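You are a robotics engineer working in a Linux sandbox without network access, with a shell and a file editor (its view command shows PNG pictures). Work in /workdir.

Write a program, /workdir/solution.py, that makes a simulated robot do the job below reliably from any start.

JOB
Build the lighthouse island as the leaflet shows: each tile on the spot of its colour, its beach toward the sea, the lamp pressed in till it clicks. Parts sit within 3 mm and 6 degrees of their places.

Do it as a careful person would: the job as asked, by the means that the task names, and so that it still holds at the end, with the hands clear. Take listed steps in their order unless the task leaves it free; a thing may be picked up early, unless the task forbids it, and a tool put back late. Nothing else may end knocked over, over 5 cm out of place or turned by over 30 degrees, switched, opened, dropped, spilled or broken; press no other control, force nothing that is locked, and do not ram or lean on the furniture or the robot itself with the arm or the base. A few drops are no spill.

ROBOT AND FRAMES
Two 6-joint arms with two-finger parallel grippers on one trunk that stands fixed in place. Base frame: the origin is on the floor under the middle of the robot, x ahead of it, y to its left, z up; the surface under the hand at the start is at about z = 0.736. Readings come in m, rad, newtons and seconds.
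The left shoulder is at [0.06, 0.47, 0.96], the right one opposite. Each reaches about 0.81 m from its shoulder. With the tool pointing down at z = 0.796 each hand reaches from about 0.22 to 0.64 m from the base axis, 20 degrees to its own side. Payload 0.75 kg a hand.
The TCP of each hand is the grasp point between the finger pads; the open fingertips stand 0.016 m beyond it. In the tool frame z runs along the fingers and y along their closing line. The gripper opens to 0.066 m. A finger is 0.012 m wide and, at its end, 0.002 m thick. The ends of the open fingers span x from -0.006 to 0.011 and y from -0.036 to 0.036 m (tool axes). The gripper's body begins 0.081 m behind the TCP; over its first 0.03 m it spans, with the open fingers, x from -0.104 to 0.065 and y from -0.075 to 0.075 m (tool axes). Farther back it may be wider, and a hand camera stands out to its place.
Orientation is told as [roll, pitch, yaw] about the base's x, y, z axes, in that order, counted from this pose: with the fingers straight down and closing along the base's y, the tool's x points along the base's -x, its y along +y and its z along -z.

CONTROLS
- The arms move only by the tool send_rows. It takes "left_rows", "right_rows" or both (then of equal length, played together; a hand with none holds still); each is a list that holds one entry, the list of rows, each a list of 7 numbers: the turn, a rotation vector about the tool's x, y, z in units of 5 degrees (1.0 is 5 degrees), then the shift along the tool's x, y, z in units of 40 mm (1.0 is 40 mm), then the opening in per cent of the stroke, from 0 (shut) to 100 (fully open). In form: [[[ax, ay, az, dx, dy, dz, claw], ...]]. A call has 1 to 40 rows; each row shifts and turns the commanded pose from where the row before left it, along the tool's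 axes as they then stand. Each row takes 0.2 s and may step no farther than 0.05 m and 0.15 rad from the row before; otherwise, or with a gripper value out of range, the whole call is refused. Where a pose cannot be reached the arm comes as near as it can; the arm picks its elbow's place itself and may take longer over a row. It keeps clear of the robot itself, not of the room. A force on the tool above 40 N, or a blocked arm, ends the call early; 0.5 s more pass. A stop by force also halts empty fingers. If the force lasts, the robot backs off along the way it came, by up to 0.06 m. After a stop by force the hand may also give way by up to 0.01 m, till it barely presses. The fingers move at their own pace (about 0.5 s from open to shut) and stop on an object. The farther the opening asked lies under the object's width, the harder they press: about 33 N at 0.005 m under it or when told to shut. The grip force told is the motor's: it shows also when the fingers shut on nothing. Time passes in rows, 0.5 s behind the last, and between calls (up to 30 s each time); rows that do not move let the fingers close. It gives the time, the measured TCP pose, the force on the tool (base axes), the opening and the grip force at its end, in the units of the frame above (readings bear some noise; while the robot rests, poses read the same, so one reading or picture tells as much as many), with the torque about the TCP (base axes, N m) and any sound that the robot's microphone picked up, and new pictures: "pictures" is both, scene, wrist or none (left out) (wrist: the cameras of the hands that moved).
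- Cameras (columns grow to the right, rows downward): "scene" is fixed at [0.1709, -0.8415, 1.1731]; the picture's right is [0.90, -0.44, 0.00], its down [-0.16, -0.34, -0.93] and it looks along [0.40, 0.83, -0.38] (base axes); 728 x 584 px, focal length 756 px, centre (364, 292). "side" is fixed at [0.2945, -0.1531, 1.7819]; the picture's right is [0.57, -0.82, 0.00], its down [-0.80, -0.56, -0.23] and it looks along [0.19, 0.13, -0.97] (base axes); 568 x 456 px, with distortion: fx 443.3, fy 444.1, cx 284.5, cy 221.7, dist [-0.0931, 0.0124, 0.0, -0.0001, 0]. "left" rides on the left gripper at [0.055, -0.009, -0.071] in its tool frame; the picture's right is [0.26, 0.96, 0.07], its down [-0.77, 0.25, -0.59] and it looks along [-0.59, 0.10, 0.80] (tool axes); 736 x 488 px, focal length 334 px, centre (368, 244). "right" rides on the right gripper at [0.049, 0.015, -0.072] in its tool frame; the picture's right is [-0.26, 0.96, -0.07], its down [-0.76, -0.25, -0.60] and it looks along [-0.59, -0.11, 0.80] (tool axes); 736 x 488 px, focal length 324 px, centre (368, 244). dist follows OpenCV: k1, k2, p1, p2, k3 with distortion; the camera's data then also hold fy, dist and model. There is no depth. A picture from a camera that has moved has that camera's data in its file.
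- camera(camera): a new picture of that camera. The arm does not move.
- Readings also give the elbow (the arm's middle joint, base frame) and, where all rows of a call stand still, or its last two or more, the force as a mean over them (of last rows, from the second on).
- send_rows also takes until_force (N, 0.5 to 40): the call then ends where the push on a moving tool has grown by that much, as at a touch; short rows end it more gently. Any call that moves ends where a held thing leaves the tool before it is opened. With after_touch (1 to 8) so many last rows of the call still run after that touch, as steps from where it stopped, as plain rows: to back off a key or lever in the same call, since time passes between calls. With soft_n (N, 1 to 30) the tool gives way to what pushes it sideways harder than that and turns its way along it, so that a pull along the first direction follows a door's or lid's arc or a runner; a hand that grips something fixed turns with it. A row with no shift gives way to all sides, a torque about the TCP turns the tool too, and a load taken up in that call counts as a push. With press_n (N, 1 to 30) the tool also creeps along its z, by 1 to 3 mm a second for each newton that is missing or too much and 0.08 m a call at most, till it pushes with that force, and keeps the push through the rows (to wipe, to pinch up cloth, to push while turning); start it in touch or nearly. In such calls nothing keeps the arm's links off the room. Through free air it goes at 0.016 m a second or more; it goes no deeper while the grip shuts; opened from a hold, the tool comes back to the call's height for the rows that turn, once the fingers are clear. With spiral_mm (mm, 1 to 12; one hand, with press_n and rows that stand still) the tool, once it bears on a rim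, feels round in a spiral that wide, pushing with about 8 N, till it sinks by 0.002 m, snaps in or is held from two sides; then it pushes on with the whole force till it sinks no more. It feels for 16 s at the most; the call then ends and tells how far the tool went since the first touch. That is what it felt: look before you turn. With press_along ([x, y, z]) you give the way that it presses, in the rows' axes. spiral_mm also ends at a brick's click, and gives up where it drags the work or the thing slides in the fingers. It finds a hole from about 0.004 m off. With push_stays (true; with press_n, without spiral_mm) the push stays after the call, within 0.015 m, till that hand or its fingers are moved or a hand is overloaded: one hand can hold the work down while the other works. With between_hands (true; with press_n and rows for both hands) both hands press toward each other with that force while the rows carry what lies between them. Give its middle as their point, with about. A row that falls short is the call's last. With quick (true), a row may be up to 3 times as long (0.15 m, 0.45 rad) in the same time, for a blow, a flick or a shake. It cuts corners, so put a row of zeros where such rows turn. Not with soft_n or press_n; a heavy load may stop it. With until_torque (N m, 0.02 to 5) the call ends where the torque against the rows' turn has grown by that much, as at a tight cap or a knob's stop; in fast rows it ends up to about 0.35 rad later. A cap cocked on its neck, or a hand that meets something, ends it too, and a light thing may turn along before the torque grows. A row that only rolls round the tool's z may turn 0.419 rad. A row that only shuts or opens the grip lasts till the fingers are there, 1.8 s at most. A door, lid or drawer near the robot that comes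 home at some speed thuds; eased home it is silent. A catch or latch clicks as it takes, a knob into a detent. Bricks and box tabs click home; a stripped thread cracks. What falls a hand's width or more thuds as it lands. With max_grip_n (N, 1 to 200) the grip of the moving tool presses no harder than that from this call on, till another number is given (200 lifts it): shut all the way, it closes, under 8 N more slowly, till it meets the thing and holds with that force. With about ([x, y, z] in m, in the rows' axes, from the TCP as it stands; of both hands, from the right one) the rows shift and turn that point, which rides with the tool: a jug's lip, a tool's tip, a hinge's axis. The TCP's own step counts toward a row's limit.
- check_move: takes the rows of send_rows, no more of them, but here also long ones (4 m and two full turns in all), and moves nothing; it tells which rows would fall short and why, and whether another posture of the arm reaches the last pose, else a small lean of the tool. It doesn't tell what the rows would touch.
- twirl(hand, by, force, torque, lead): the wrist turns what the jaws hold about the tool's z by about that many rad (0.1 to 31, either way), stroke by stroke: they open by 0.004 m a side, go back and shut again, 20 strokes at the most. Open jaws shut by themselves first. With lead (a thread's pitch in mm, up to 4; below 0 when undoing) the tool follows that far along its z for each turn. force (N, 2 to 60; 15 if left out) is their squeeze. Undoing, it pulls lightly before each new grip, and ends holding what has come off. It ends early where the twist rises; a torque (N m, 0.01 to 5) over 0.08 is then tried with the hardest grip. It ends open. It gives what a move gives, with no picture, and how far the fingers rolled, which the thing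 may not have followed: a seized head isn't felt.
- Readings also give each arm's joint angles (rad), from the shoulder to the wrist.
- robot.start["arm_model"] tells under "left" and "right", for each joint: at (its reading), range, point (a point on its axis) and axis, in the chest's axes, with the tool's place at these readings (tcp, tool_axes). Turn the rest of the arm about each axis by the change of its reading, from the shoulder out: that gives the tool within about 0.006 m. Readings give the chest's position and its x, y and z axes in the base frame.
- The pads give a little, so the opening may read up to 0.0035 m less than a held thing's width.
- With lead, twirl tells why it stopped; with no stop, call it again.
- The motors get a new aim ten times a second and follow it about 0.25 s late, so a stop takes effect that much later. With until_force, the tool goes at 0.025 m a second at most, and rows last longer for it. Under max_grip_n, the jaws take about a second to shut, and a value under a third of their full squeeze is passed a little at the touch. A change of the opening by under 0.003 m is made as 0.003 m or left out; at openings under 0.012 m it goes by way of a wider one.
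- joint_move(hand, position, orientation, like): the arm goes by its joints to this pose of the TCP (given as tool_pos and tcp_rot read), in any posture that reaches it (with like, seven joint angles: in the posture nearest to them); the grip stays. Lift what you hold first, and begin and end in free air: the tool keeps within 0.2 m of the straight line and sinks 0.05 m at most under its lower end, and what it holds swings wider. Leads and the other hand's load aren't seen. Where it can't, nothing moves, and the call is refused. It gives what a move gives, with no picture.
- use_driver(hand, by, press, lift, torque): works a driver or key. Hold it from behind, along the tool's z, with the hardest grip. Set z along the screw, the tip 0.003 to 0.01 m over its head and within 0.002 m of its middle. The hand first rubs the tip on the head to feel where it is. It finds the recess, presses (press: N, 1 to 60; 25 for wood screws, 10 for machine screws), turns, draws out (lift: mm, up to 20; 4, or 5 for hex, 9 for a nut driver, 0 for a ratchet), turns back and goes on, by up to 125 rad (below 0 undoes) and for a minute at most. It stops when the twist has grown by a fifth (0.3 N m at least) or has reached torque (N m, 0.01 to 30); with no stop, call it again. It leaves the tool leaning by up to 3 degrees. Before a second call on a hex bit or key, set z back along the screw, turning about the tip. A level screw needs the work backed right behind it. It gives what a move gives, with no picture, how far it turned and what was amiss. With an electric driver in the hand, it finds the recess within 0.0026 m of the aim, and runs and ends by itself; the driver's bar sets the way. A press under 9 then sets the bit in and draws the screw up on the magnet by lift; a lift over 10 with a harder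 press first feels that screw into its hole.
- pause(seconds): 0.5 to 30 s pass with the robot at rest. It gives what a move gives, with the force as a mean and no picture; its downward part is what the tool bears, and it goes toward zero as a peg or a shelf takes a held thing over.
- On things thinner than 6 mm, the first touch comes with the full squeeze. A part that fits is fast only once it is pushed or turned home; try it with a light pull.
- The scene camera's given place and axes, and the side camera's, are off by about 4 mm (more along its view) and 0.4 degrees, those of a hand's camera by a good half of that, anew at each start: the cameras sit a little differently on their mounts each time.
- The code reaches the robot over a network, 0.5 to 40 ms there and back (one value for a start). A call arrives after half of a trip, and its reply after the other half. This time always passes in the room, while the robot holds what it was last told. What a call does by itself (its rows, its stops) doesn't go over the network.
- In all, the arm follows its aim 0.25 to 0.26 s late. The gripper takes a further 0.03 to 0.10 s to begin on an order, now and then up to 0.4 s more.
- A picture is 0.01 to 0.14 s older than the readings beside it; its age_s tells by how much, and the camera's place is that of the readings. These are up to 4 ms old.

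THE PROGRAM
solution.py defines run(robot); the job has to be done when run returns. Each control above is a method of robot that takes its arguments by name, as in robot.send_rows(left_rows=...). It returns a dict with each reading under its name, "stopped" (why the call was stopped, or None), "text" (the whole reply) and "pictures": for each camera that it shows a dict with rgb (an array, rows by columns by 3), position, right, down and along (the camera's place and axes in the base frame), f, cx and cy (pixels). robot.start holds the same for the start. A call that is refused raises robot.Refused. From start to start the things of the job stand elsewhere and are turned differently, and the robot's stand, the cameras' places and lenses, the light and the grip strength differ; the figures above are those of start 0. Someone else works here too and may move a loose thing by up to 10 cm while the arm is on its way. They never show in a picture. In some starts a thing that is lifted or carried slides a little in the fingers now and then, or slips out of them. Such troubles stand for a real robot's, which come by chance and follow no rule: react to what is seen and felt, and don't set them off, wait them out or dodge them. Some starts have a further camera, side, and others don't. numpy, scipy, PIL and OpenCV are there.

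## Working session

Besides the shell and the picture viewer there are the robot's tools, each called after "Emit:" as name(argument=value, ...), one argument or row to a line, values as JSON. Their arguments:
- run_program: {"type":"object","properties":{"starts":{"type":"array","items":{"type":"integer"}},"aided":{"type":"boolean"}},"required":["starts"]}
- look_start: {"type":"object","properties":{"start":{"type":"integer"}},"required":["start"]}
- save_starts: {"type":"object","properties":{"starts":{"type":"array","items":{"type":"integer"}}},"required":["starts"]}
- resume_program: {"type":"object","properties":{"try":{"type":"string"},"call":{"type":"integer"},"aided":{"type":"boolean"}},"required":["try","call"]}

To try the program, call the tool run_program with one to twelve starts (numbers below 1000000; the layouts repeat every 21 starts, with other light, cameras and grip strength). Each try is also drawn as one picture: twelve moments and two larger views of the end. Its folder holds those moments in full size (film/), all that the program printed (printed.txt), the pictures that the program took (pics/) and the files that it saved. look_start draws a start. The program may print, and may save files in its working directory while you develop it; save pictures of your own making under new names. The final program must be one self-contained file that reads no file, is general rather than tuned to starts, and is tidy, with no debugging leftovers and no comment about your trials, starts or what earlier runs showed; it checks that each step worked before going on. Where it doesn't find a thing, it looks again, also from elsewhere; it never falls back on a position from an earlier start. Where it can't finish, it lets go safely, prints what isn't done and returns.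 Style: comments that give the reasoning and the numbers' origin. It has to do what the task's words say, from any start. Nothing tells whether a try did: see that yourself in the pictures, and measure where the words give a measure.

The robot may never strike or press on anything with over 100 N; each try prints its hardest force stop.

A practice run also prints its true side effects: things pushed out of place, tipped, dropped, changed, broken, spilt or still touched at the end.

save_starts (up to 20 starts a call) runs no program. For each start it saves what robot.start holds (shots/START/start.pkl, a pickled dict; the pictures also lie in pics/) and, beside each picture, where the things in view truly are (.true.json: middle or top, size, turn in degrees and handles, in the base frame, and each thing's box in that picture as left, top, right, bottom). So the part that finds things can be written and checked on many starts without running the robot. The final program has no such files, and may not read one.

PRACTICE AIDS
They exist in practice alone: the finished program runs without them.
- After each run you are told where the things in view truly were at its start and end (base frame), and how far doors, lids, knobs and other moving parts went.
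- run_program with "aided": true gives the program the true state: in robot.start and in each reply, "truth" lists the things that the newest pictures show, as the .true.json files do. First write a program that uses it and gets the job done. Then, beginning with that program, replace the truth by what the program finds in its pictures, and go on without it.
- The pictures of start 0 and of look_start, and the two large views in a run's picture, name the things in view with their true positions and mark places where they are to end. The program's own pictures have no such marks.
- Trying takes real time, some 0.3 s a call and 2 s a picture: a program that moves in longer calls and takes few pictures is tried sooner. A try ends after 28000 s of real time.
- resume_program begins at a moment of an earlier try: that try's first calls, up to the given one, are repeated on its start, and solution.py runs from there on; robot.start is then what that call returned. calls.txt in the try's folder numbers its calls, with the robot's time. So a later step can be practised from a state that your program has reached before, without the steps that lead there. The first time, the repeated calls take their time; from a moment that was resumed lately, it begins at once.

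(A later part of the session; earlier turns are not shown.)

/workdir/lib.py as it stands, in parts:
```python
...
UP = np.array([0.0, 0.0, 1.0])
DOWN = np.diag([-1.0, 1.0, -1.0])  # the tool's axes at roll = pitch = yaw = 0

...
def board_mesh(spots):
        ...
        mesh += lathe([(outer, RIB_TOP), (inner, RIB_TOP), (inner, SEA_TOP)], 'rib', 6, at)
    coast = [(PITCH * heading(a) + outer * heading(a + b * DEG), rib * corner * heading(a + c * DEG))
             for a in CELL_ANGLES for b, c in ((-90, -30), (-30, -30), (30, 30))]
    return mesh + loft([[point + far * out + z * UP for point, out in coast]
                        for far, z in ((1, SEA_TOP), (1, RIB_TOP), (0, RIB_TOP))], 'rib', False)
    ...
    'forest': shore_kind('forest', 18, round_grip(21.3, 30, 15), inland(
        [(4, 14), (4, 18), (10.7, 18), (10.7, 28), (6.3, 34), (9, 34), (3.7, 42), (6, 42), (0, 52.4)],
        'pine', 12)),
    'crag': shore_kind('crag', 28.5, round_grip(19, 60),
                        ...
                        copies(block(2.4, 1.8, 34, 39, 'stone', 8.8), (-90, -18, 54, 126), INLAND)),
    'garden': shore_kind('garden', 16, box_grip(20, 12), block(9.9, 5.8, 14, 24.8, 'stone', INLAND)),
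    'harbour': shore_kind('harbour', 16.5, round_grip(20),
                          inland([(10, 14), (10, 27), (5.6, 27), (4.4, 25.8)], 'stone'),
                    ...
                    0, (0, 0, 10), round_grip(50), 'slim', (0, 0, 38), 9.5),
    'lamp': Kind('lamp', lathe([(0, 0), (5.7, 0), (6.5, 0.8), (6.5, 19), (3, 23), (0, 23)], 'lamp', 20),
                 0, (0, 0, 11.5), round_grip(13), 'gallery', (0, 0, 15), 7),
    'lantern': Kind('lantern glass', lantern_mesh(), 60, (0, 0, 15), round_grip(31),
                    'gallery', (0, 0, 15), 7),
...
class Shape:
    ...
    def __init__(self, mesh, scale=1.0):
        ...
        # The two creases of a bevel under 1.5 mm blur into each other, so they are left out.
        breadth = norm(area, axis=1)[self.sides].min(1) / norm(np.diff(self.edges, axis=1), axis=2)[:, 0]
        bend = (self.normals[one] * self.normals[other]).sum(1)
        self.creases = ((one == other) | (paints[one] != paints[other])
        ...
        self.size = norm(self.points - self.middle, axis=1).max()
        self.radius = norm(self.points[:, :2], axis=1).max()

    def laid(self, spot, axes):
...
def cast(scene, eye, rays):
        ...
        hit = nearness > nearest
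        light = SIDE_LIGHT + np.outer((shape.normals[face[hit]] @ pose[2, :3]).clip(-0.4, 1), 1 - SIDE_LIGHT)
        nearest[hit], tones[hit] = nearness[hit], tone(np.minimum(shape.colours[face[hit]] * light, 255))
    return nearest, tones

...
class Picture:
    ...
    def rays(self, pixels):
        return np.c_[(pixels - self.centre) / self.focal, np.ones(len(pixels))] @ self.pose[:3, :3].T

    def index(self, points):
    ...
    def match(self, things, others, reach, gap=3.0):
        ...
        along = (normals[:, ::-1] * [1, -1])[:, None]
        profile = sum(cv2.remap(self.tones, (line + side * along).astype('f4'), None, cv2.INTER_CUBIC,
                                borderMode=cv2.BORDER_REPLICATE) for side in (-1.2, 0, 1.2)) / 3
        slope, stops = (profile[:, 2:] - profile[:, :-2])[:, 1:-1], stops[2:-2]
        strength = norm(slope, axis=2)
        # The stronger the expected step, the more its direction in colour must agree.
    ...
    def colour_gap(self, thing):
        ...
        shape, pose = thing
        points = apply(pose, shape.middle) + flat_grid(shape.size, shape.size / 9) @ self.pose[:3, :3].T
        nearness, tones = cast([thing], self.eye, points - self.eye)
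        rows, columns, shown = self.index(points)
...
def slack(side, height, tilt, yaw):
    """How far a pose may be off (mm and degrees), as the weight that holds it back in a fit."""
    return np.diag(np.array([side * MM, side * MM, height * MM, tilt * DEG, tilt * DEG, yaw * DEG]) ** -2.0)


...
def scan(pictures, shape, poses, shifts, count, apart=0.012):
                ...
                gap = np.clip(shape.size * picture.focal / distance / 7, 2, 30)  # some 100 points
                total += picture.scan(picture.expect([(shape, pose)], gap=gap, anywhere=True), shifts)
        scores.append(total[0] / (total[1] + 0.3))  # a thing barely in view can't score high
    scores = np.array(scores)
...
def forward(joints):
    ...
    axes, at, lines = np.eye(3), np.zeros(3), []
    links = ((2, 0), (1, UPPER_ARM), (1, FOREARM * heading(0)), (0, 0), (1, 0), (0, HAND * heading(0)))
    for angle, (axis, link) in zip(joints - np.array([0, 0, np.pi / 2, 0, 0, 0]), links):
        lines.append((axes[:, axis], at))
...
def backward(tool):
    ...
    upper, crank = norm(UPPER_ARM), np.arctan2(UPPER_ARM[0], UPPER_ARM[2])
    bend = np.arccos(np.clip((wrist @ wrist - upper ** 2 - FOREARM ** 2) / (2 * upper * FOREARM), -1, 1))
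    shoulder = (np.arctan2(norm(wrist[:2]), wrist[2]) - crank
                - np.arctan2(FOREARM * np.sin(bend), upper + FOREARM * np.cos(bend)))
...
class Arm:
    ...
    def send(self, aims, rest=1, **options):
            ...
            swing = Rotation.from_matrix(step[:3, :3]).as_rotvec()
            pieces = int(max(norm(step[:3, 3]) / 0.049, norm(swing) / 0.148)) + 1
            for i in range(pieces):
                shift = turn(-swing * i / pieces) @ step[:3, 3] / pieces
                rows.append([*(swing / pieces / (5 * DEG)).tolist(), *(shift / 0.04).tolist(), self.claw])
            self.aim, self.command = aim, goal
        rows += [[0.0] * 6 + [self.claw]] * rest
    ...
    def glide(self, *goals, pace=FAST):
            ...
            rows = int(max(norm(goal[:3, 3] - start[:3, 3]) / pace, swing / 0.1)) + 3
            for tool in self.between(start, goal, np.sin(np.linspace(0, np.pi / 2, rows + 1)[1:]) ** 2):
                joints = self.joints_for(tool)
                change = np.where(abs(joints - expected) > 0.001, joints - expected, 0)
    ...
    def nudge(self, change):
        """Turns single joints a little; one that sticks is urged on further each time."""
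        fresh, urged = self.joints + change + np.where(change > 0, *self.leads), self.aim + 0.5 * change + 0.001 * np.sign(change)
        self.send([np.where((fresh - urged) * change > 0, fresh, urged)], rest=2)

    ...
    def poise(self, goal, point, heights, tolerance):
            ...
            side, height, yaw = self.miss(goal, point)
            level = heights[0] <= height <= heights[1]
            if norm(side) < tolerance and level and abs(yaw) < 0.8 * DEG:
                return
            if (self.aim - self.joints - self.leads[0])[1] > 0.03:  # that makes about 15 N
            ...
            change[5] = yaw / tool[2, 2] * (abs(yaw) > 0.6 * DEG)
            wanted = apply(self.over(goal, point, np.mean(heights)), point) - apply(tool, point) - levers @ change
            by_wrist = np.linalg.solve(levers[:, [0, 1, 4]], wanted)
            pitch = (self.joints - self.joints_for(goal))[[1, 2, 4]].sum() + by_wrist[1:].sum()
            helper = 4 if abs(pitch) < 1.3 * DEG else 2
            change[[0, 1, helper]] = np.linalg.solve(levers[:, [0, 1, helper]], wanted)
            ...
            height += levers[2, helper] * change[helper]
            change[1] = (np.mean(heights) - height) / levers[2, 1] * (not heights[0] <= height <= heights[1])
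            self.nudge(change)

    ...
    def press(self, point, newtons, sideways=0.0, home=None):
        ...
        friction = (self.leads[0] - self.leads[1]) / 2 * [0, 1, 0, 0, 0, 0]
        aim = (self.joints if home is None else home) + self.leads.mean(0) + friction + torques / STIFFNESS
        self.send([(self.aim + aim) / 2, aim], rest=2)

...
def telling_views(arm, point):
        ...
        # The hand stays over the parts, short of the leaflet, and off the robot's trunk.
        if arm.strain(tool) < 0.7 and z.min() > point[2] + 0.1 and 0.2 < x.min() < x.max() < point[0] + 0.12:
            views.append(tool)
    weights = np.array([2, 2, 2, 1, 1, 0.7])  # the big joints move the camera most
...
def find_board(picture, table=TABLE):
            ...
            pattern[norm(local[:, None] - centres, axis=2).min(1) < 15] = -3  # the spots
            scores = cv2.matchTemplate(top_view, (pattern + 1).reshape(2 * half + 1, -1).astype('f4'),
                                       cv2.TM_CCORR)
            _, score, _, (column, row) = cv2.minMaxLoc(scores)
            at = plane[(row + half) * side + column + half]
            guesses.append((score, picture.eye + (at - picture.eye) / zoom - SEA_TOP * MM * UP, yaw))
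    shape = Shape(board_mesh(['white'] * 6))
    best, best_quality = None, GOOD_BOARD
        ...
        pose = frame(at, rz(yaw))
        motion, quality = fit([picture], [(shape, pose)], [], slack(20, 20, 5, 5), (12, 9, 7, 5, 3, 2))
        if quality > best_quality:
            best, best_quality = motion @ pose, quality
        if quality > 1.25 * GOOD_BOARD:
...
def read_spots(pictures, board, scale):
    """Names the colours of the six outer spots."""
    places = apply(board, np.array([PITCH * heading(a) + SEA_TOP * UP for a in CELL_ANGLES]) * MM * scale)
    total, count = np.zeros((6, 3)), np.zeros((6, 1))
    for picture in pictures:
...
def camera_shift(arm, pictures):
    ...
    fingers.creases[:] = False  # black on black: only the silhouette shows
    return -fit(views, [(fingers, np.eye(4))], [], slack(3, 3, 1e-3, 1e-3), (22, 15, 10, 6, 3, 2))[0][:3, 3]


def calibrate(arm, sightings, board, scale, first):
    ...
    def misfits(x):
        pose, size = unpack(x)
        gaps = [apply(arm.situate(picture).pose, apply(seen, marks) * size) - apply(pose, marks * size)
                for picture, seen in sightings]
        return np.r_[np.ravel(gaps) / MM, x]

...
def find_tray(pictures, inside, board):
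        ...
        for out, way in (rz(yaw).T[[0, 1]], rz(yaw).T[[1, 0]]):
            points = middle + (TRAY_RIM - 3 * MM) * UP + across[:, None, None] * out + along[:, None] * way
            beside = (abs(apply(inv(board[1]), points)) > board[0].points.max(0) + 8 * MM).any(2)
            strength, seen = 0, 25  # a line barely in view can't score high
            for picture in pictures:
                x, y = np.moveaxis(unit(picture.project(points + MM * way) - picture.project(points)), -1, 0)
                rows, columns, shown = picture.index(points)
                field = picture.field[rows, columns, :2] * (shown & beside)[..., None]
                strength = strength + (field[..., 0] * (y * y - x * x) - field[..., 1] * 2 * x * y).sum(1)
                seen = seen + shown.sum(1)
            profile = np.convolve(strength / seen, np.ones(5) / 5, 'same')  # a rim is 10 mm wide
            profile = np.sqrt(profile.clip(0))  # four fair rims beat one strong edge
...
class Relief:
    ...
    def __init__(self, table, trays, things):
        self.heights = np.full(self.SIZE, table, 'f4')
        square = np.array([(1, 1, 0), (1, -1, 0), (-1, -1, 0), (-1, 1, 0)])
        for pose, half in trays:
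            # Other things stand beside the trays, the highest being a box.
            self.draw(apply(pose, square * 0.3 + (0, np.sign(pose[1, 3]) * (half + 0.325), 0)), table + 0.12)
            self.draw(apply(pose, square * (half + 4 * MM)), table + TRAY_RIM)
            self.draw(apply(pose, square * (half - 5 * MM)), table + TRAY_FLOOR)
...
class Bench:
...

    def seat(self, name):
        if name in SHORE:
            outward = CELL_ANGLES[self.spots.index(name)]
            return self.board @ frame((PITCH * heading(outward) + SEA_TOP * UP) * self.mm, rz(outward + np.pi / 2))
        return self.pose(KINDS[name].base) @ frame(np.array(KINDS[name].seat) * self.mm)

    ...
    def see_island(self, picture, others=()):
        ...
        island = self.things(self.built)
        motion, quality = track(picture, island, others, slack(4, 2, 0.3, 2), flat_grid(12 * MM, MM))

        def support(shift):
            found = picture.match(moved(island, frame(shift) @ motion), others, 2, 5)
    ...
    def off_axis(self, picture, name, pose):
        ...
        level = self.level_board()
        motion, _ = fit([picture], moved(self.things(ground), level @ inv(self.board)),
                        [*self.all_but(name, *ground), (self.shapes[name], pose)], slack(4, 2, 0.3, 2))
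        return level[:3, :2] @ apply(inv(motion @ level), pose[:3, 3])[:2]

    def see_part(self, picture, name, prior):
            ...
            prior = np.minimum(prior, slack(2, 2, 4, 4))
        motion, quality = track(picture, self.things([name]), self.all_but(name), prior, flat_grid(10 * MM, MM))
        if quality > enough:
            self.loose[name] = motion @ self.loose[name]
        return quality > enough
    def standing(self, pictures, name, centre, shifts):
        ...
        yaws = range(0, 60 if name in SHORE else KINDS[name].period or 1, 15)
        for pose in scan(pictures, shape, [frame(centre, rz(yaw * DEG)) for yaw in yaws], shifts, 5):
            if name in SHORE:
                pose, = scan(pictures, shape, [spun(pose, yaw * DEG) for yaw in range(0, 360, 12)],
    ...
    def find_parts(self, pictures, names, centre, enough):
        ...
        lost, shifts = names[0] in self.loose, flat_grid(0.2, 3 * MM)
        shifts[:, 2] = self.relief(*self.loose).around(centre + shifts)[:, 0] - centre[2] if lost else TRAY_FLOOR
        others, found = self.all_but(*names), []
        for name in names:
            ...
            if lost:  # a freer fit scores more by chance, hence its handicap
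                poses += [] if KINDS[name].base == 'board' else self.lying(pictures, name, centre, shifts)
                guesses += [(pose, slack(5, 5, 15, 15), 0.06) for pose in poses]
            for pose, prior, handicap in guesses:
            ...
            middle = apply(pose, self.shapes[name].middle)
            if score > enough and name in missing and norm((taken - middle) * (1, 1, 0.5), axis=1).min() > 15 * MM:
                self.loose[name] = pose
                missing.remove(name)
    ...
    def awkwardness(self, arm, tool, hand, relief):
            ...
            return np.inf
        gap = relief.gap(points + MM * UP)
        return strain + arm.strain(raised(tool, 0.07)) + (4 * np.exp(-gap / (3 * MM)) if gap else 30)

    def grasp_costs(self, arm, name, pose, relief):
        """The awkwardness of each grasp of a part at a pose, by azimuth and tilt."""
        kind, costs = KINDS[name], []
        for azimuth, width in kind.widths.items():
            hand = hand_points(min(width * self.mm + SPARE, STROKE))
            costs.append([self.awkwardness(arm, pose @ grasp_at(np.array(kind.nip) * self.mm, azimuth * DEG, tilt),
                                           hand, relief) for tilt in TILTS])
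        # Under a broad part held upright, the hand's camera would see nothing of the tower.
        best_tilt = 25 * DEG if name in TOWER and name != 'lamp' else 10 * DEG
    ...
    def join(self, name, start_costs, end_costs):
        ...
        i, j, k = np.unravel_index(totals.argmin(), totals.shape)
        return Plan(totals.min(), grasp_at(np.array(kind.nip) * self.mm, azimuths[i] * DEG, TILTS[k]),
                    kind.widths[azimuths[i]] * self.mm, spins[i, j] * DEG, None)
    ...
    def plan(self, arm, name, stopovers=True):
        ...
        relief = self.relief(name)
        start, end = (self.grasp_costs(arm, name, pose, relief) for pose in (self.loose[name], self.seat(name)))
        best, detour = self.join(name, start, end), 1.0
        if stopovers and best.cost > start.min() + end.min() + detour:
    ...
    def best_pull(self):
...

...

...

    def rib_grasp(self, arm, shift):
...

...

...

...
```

```bash
cd /workdir && cat > e30.py <<'E'
from ed import *
# ---- models
sub('20',"""    coast = [(PITCH * heading(a) + outer * heading(a + b * DEG), rib * corner * heading(a + c * DEG))
""","""    coast = [(PITCH * heading(a) + outer * heading(a + b * DEG),
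              rib * corner * heading(a + c * DEG))
""")
sub('20',"""        [(4, 14), (4, 18), (10.7, 18), (10.7, 28), (6.3, 34), (9, 34), (3.7, 42), (6, 42), (0, 52.4)],
        'pine', 12)),""","""        [(4, 14), (4, 18), (10.7, 18), (10.7, 28), (6.3, 34), (9, 34), (3.7, 42), (6, 42),
         (0, 52.4)], 'pine', 12)),""")
sub('20',"""box_grip(20, 12), block(9.9, 5.8, 14, 24.8, 'stone', INLAND)),""","""box_grip(20, 12),
                         block(9.9, 5.8, 14, 24.8, 'stone', INLAND)),""")
sub('20',"""    'lamp': Kind('lamp', lathe([(0, 0), (5.7, 0), (6.5, 0.8), (6.5, 19), (3, 23), (0, 23)], 'lamp', 20),
""","""    'lamp': Kind('lamp',
                 lathe([(0, 0), (5.7, 0), (6.5, 0.8), (6.5, 19), (3, 23), (0, 23)], 'lamp', 20),
""")
# ---- vision
sub('30',"""        breadth = norm(area, axis=1)[self.sides].min(1) / norm(np.diff(self.edges, axis=1), axis=2)[:, 0]
""","""        lengths = norm(self.edges[:, 1] - self.edges[:, 0], axis=1)
        breadth = norm(area, axis=1)[self.sides].min(1) / lengths
""")
sub('30',"""        self.radius = norm(self.points[:, :2], axis=1).max()
""","")
sub('30',"""        light = SIDE_LIGHT + np.outer((shape.normals[face[hit]] @ pose[2, :3]).clip(-0.4, 1), 1 - SIDE_LIGHT)
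        nearest[hit], tones[hit] = nearness[hit], tone(np.minimum(shape.colours[face[hit]] * light, 255))
""","""        upward = (shape.normals[face[hit]] @ pose[2, :3]).clip(-0.4, 1)
        colours = shape.colours[face[hit]] * (SIDE_LIGHT + np.outer(upward, 1 - SIDE_LIGHT))
        nearest[hit], tones[hit] = nearness[hit], tone(np.minimum(colours, 255))
""")
sub('30',"""        return np.c_[(pixels - self.centre) / self.focal, np.ones(len(pixels))] @ self.pose[:3, :3].T
""","""        local = np.c_[(pixels - self.centre) / self.focal, np.ones(len(pixels))]
        return local @ self.pose[:3, :3].T
""")
sub('30',"""        profile = sum(cv2.remap(self.tones, (line + side * along).astype('f4'), None, cv2.INTER_CUBIC,
                                borderMode=cv2.BORDER_REPLICATE) for side in (-1.2, 0, 1.2)) / 3
""","""        profile = sum(cv2.remap(self.tones, (line + side * along).astype('f4'), None,
                                cv2.INTER_CUBIC, borderMode=cv2.BORDER_REPLICATE)
                      for side in (-1.2, 0, 1.2)) / 3
""")
sub('30',"""        points = apply(pose, shape.middle) + flat_grid(shape.size, shape.size / 9) @ self.pose[:3, :3].T
""","""        screen = flat_grid(shape.size, shape.size / 9) @ self.pose[:3, :3].T
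        points = apply(pose, shape.middle) + screen
""")
sub('30',"""    return np.diag(np.array([side * MM, side * MM, height * MM, tilt * DEG, tilt * DEG, yaw * DEG]) ** -2.0)
""","""    spreads = np.array([side * MM, side * MM, height * MM, tilt * DEG, tilt * DEG, yaw * DEG])
    return np.diag(spreads ** -2.0)
""")
sub('30',"""                total += picture.scan(picture.expect([(shape, pose)], gap=gap, anywhere=True), shifts)
""","""                edges = picture.expect([(shape, pose)], gap=gap, anywhere=True)
                total += picture.scan(edges, shifts)
""")
# ---- arm
sub('40',"""    links = ((2, 0), (1, UPPER_ARM), (1, FOREARM * heading(0)), (0, 0), (1, 0), (0, HAND * heading(0)))
""","""    links = ((2, 0), (1, UPPER_ARM), (1, FOREARM * heading(0)),  # the joint's axis, what follows it
             (0, 0), (1, 0), (0, HAND * heading(0)))
""")
sub('40',"""    bend = np.arccos(np.clip((wrist @ wrist - upper ** 2 - FOREARM ** 2) / (2 * upper * FOREARM), -1, 1))
""","""    cosine = (wrist @ wrist - upper ** 2 - FOREARM ** 2) / (2 * upper * FOREARM)
    bend = np.arccos(np.clip(cosine, -1, 1))
""")
sub('40',"""            pieces = int(max(norm(step[:3, 3]) / 0.049, norm(swing) / 0.148)) + 1
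""","""            pieces = int(max(norm(step[:3, 3]) / 0.049, norm(swing) / 0.148)) + 1  # a row's limits
""")
sub('40',"""                rows.append([*(swing / pieces / (5 * DEG)).tolist(), *(shift / 0.04).tolist(), self.claw])
""","""                rows.append(np.r_[swing / pieces / (5 * DEG), shift / 0.04, self.claw].tolist())
""")
sub('40',"""            for tool in self.between(start, goal, np.sin(np.linspace(0, np.pi / 2, rows + 1)[1:]) ** 2):
""","""            shares = np.sin(np.linspace(0, np.pi / 2, rows + 1)[1:]) ** 2  # eases in and out
            for tool in self.between(start, goal, shares):
""")
sub('40',"""        fresh, urged = self.joints + change + np.where(change > 0, *self.leads), self.aim + 0.5 * change + 0.001 * np.sign(change)
""","""        fresh = self.joints + change + np.where(change > 0, *self.leads)
        urged = self.aim + 0.5 * change + 0.001 * np.sign(change)
""")
sub('40',"""            wanted = apply(self.over(goal, point, np.mean(heights)), point) - apply(tool, point) - levers @ change
            by_wrist""","""            wanted = apply(self.over(goal, point, np.mean(heights)), point) - apply(tool, point)
            wanted -= levers @ change
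            # The wrist takes finer steps than the elbow, so it is used while the hand stays true.
            by_wrist""")
sub('40',"""            change[1] = (np.mean(heights) - height) / levers[2, 1] * (not heights[0] <= height <= heights[1])
""","""            level = heights[0] <= height <= heights[1]
            change[1] = 0 if level else (np.mean(heights) - height) / levers[2, 1]
""")
sub('40',"""        aim = (self.joints if home is None else home) + self.leads.mean(0) + friction + torques / STIFFNESS
""","""        home = self.joints if home is None else home
        aim = home + self.leads.mean(0) + friction + torques / STIFFNESS
""")
# ---- survey
sub('50',"""        if arm.strain(tool) < 0.7 and z.min() > point[2] + 0.1 and 0.2 < x.min() < x.max() < point[0] + 0.12:
""","""        clear = z.min() > point[2] + 0.1 and 0.2 < x.min() < x.max() < point[0] + 0.12
        if clear and arm.strain(tool) < 0.7:
""")
sub('50',"""            scores = cv2.matchTemplate(top_view, (pattern + 1).reshape(2 * half + 1, -1).astype('f4'),
                                       cv2.TM_CCORR)
""","""            pattern = (pattern + 1).reshape(2 * half + 1, -1).astype('f4')
            scores = cv2.matchTemplate(top_view, pattern, cv2.TM_CCORR)
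""")
sub('50',"""            at = plane[(row + half) * side + column + half]
            guesses.append((score, picture.eye + (at - picture.eye) / zoom - SEA_TOP * MM * UP, yaw))
""","""            sight = plane[(row + half) * side + column + half] - picture.eye
            guesses.append((score, picture.eye + sight / zoom - SEA_TOP * MM * UP, yaw))
""")
sub('50',"""        motion, quality = fit([picture], [(shape, pose)], [], slack(20, 20, 5, 5), (12, 9, 7, 5, 3, 2))
""","""        motion, quality = fit([picture], [(shape, pose)], [], slack(20, 20, 5, 5),
                              (12, 9, 7, 5, 3, 2))
""")
sub('50',"""    places = apply(board, np.array([PITCH * heading(a) + SEA_TOP * UP for a in CELL_ANGLES]) * MM * scale)
""","""    cells = np.array([PITCH * heading(a) + SEA_TOP * UP for a in CELL_ANGLES])
    places = apply(board, cells * MM * scale)
""")
sub('50',"""    return -fit(views, [(fingers, np.eye(4))], [], slack(3, 3, 1e-3, 1e-3), (22, 15, 10, 6, 3, 2))[0][:3, 3]
""","""    motion, _ = fit(views, [(fingers, np.eye(4))], [], slack(3, 3, 1e-3, 1e-3),
                    (22, 15, 10, 6, 3, 2))
    return -motion[:3, 3]
""")
sub('50',"""        gaps = [apply(arm.situate(picture).pose, apply(seen, marks) * size) - apply(pose, marks * size)
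                for picture, seen in sightings]
""","""        gaps = [apply(arm.situate(picture).pose, apply(seen, marks) * size)
                - apply(pose, marks * size) for picture, seen in sightings]
""")
sub('50',"""            points = middle + (TRAY_RIM - 3 * MM) * UP + across[:, None, None] * out + along[:, None] * way
""","""            points = across[:, None, None] * out + along[:, None] * way
            points += middle + (TRAY_RIM - 3 * MM) * UP
""")
sub('50',"""                x, y = np.moveaxis(unit(picture.project(points + MM * way) - picture.project(points)), -1, 0)
""","""                runs = unit(picture.project(points + MM * way) - picture.project(points))
                x, y = np.moveaxis(runs, -1, 0)
""")
sub('50',"""                strength = strength + (field[..., 0] * (y * y - x * x) - field[..., 1] * 2 * x * y).sum(1)
                seen = seen + shown.sum(1)
""","""                agreement = field[..., 0] * (y * y - x * x) - field[..., 1] * 2 * x * y
                strength, seen = strength + agreement.sum(1), seen + shown.sum(1)
""")
# ---- bench
sub('60',"""            self.draw(apply(pose, square * 0.3 + (0, np.sign(pose[1, 3]) * (half + 0.325), 0)), table + 0.12)
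""","""            beyond = square * 0.3 + (0, np.sign(pose[1, 3]) * (half + 0.325), 0)
            self.draw(apply(pose, beyond), table + 0.12)
""")
sub('60',"""            return self.board @ frame((PITCH * heading(outward) + SEA_TOP * UP) * self.mm, rz(outward + np.pi / 2))
""","""            cell = (PITCH * heading(outward) + SEA_TOP * UP) * self.mm
            return self.board @ frame(cell, rz(outward + np.pi / 2))  # the beach faces the sea
""")
sub('60',"""        motion, quality = track(picture, island, others, slack(4, 2, 0.3, 2), flat_grid(12 * MM, MM))
""","""        motion, quality = track(picture, island, others, slack(4, 2, 0.3, 2),
                                flat_grid(12 * MM, MM))
""")
sub('60',"""        motion, _ = fit([picture], moved(self.things(ground), level @ inv(self.board)),
                        [*self.all_but(name, *ground), (self.shapes[name], pose)], slack(4, 2, 0.3, 2))
""","""        others = [*self.all_but(name, *ground), (self.shapes[name], pose)]
        motion, _ = fit([picture], moved(self.things(ground), level @ inv(self.board)), others,
                        slack(4, 2, 0.3, 2))
""")
sub('60',"""        motion, quality = track(picture, self.things([name]), self.all_but(name), prior, flat_grid(10 * MM, MM))
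""","""        motion, quality = track(picture, self.things([name]), self.all_but(name), prior,
                                flat_grid(10 * MM, MM))
""")
sub('60',"""        for pose in scan(pictures, shape, [frame(centre, rz(yaw * DEG)) for yaw in yaws], shifts, 5):
""","""        poses = [frame(centre, rz(yaw * DEG)) for yaw in yaws]
        for pose in scan(pictures, shape, poses, shifts, 5):
""")
sub('60',"""        shifts[:, 2] = self.relief(*self.loose).around(centre + shifts)[:, 0] - centre[2] if lost else TRAY_FLOOR
""","""        shifts[:, 2] = (self.relief(*self.loose).around(centre + shifts)[:, 0] - centre[2]
                        if lost else TRAY_FLOOR)
""")
sub('60',"""                poses += [] if KINDS[name].base == 'board' else self.lying(pictures, name, centre, shifts)
""","""                if KINDS[name].base != 'board':
                    poses += self.lying(pictures, name, centre, shifts)
""")
sub('60',"""            if score > enough and name in missing and norm((taken - middle) * (1, 1, 0.5), axis=1).min() > 15 * MM:
""","""            vacant = norm((taken - middle) * (1, 1, 0.5), axis=1).min() > 15 * MM
            if score > enough and name in missing and vacant:
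""")
sub('60',"""        gap = relief.gap(points + MM * UP)
        return strain + arm.strain(raised(tool, 0.07)) + (4 * np.exp(-gap / (3 * MM)) if gap else 30)
""","""        gap = relief.gap(points + MM * UP)
        tightness = 4 * np.exp(-gap / (3 * MM)) if gap else 30  # the hand strays by up to 3 mm
        return strain + arm.strain(raised(tool, 0.07)) + tightness
""")
sub('60',"""            costs.append([self.awkwardness(arm, pose @ grasp_at(np.array(kind.nip) * self.mm, azimuth * DEG, tilt),
                                           hand, relief) for tilt in TILTS])
""","""            tools = [pose @ grasp_at(self.nip(name), azimuth * DEG, tilt) for tilt in TILTS]
            costs.append([self.awkwardness(arm, tool, hand, relief) for tool in tools])
""")
sub('60',"""        kind, costs = KINDS[name], []
        for azimuth, width in kind.widths.items():
""","""        costs = []
        for azimuth, width in KINDS[name].widths.items():
""")
sub('60',"""grasp_at(np.array(kind.nip) * self.mm, azimuths[i] * DEG, TILTS[k]),""","""grasp_at(self.nip(name), azimuths[i] * DEG, TILTS[k]),""")
sub('60',"""    def seat(self, name):
""","""    def nip(self, name):
        return np.array(KINDS[name].nip) * self.mm

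    def seat(self, name):
""")
sub('60',"""        corners = np.array(SEA_HALF + (0,)) * self.mm * [(1, 1, 0), (1, -1, 0), (-1, -1, 0), (-1, 1, 0)]
""","""        corners = SQUARE * (*SEA_HALF, 0) * self.mm
""")
sub('60',"""        square = np.array([(1, 1, 0), (1, -1, 0), (-1, -1, 0), (-1, 1, 0)])
""","")
sub('60',"square * ","SQUARE * ",0)
sub('10',"""DOWN = np.diag""","""SQUARE = np.array([(1, 1, 0), (1, -1, 0), (-1, -1, 0), (-1, 1, 0)])
DOWN = np.diag""")
sub('60',"""        shifts = [np.array([x, y, 0]) for x in np.linspace(furthest, 0, 15) for y in np.arange(-30, 31) * 4 * MM]
        return min(shifts, key=lambda shift: shift[0] + 0.5 * abs(self.board[1, 3] + shift[1] - 0.03)
                   + 8 * max(rub(shift) - at_first, 0))
""","""        shifts = product(np.linspace(furthest, 0, 15), np.arange(-30, 31) * 4 * MM, [0])

        def cost(shift):
            # The left hand has the outer cells to reach, the right hand only the middle, so a
            # little to the left is best.
            aside = abs(self.board[1, 3] + shift[1] - 0.03)
            return shift[0] + 0.5 * aside + 8 * max(rub(shift) - at_first, 0)

        return min(map(np.array, shifts), key=cost)
""")
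sub('60',"""        # The table begins at x = 0.17.  The left hand has the outer cells to reach, the right
        # hand only the middle, so a little to the left is best.
        furthest, at_first = min(0.19 - outline[:, 0].min(), 0), max(rub(np.zeros(3)), 0)
""","""        furthest = min(0.19 - outline[:, 0].min(), 0)  # the table begins at x = 0.17
        at_first = max(rub(np.zeros(3)), 0)
""")
sub('60',"""        start, end = (self.grasp_costs(arm, name, pose, relief) for pose in (self.loose[name], self.seat(name)))
""","""        start = self.grasp_costs(arm, name, self.loose[name], relief)
        end = self.grasp_costs(arm, name, self.seat(name), relief)
""")
sub('60',"""            for facing, tilt in product((-1, 1), TILTS[TILTS < STEEP] if askew < 20 * DEG else ()):
                grasp = grasp_at(point + (SEA_TOP + 1.5) * self.mm * UP, side + facing * np.pi / 2, tilt)
""","""            if askew >= 20 * DEG:
                continue
            tips = point + (SEA_TOP + 1.5) * self.mm * UP
            for facing, tilt in product((-1, 1), TILTS[TILTS < STEEP]):
                grasp = grasp_at(tips, side + facing * np.pi / 2, tilt)
""")
# ---- job
sub('70',"""        for view in telling_views(arm, board[:3, 3] if self.bench is None else self.bench.board[:3, 3]):
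""","""        for view in telling_views(arm, (self.bench.board if self.bench else board)[:3, 3]):
""")
sub('70',"""        board = frame(sightings[0][1][:3, 3], rz(yaw_of(sightings[0][1]))) if first else self.bench.board
""","""        glimpse = sightings[0][1]
        board = frame(glimpse[:3, 3], rz(yaw_of(glimpse))) if first else self.bench.board
""")
sub('70',"""        bench.trays.append(find_tray(pictures, np.array([bench.loose[name][:3, 3] for name in names]),
                                     (bench.shapes['board'], board)))
""","""        places = np.array([bench.loose[name][:3, 3] for name in names])
        bench.trays.append(find_tray(pictures, places, (bench.shapes['board'], board)))
""")
sub('70',"""        (cost, grasp), arm = min(((bench.rib_grasp(arm, shift), arm) for arm in self.arms.values()),
                                 key=lambda choice: choice[0][0] + 0.5 * (choice[1] is not self.arm))
""","""        choices = {arm: bench.rib_grasp(arm, shift) for arm in self.arms.values()}
        arm = min(choices, key=lambda arm: choices[arm][0] + 0.5 * (arm is not self.arm))
        cost, grasp = choices[arm]
""")
sub('70',"""apply(self.held, np.array(KINDS[name].nip) * bench.mm)[1]""","""apply(self.held, bench.nip(name))[1]""")
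sub('70',"""        motion, quality = track(view, [(self.bench.shapes[name], tool @ self.held)],
                                [fingers, *self.bench.all_but(name)], axes @ slack(1.5, 0.5, 1.5, 3) @ axes.T,
""","""        prior = axes @ slack(1.5, 0.5, 1.5, 3) @ axes.T
        motion, quality = track(view, [(self.bench.shapes[name], tool @ self.held)],
                                [fingers, *self.bench.all_but(name)], prior,
""")
sub('70',"""            arm.press(self.held[:3, 3], LIGHTLY, min(i, 3.5) * heading(home[0] + (i - 1) * 144 * DEG), home)
""","""            sideways = min(i, 3.5) * heading(home[0] + (i - 1) * STAR)
            arm.press(self.held[:3, 3], LIGHTLY, sideways, home)
""")
sub('70',"heading(attempt * 144 * DEG)","heading(attempt * STAR)")
sub('70',"""LIGHTLY = 4.0 ""","""STAR = 144 * DEG  # in such steps, few tries go to all sides
LIGHTLY = 4.0 """)
sub('70',"""            goal = frame(-unit(off) * min(norm(off), 3 * MM)) @ arm.tool  # the play ends about there
""","""            goal = frame(-unit(off) * min(norm(off), 3 * MM)) @ arm.tool  # about all the play
""")
sub('70',"""            twist = about(apply(start, foot), rz(8 * DEG * np.sin(i * np.pi / 2)), (arm.tool - start)[2, 3] * UP)
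""","""            sunk = (arm.tool - start)[2, 3] * UP
            twist = about(apply(start, foot), rz(8 * DEG * np.sin(i * np.pi / 2)), sunk)
""")
sub('70',"""        self.travel(raised(spun(bench.seat(name), plan.spin) @ inv(self.held), rim * bench.mm + PEEK), name)
""","""        goal = spun(bench.seat(name), plan.spin) @ inv(self.held)
        self.travel(raised(goal, rim * bench.mm + PEEK), name)
""")
sub('70',"""            if norm((bench.loose[name] - bench.seat(name))[:3, 3]) > 8 * MM and not self.carry(name, plan):
""","""            in_socket = norm((bench.loose[name] - bench.seat(name))[:3, 3]) < 8 * MM
            if not (in_socket or self.carry(name, plan)):
""")
sub('70',"""        turned = 0 if name == 'lantern' or not KINDS[name].period else wrap(yaw_of(off), KINDS[name].period * DEG)
""","""        period = KINDS[name].period * DEG  # the lantern's bars may stand anyhow
        turned = wrap(yaw_of(off), period) if period and name != 'lantern' else 0
        # Both limits lie a little inside the task's 3 mm and 6 degrees.
""")
sub('70',"""                # The easiest first: that makes room in the tray for those that need a stopover.
                name = min((name for name in step if name not in self.bench.built),
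                           key=lambda name: len(step) > 1 and self.bench.plan(self.arms['left'], name, False).cost)
""","""                name = self.easiest([name for name in step if name not in self.bench.built])
""")
sub('70',"""    def build(self):
""","""    def easiest(self, names):
        \"\"\"Taken first, it makes room in the left tray for the parts that need a stopover.\"\"\"
        if len(names) == 1:
            return names[0]
        return min(names, key=lambda name: self.bench.plan(self.arms['left'], name, False).cost)

    def build(self):
""")
E
python e30.py && sh mk.sh && awk 'length>100{print FILENAME":"FNR": "length": "$0}' src/[1-7]*.py; wc -l lib.py
```

```text
1782 lib.py
```

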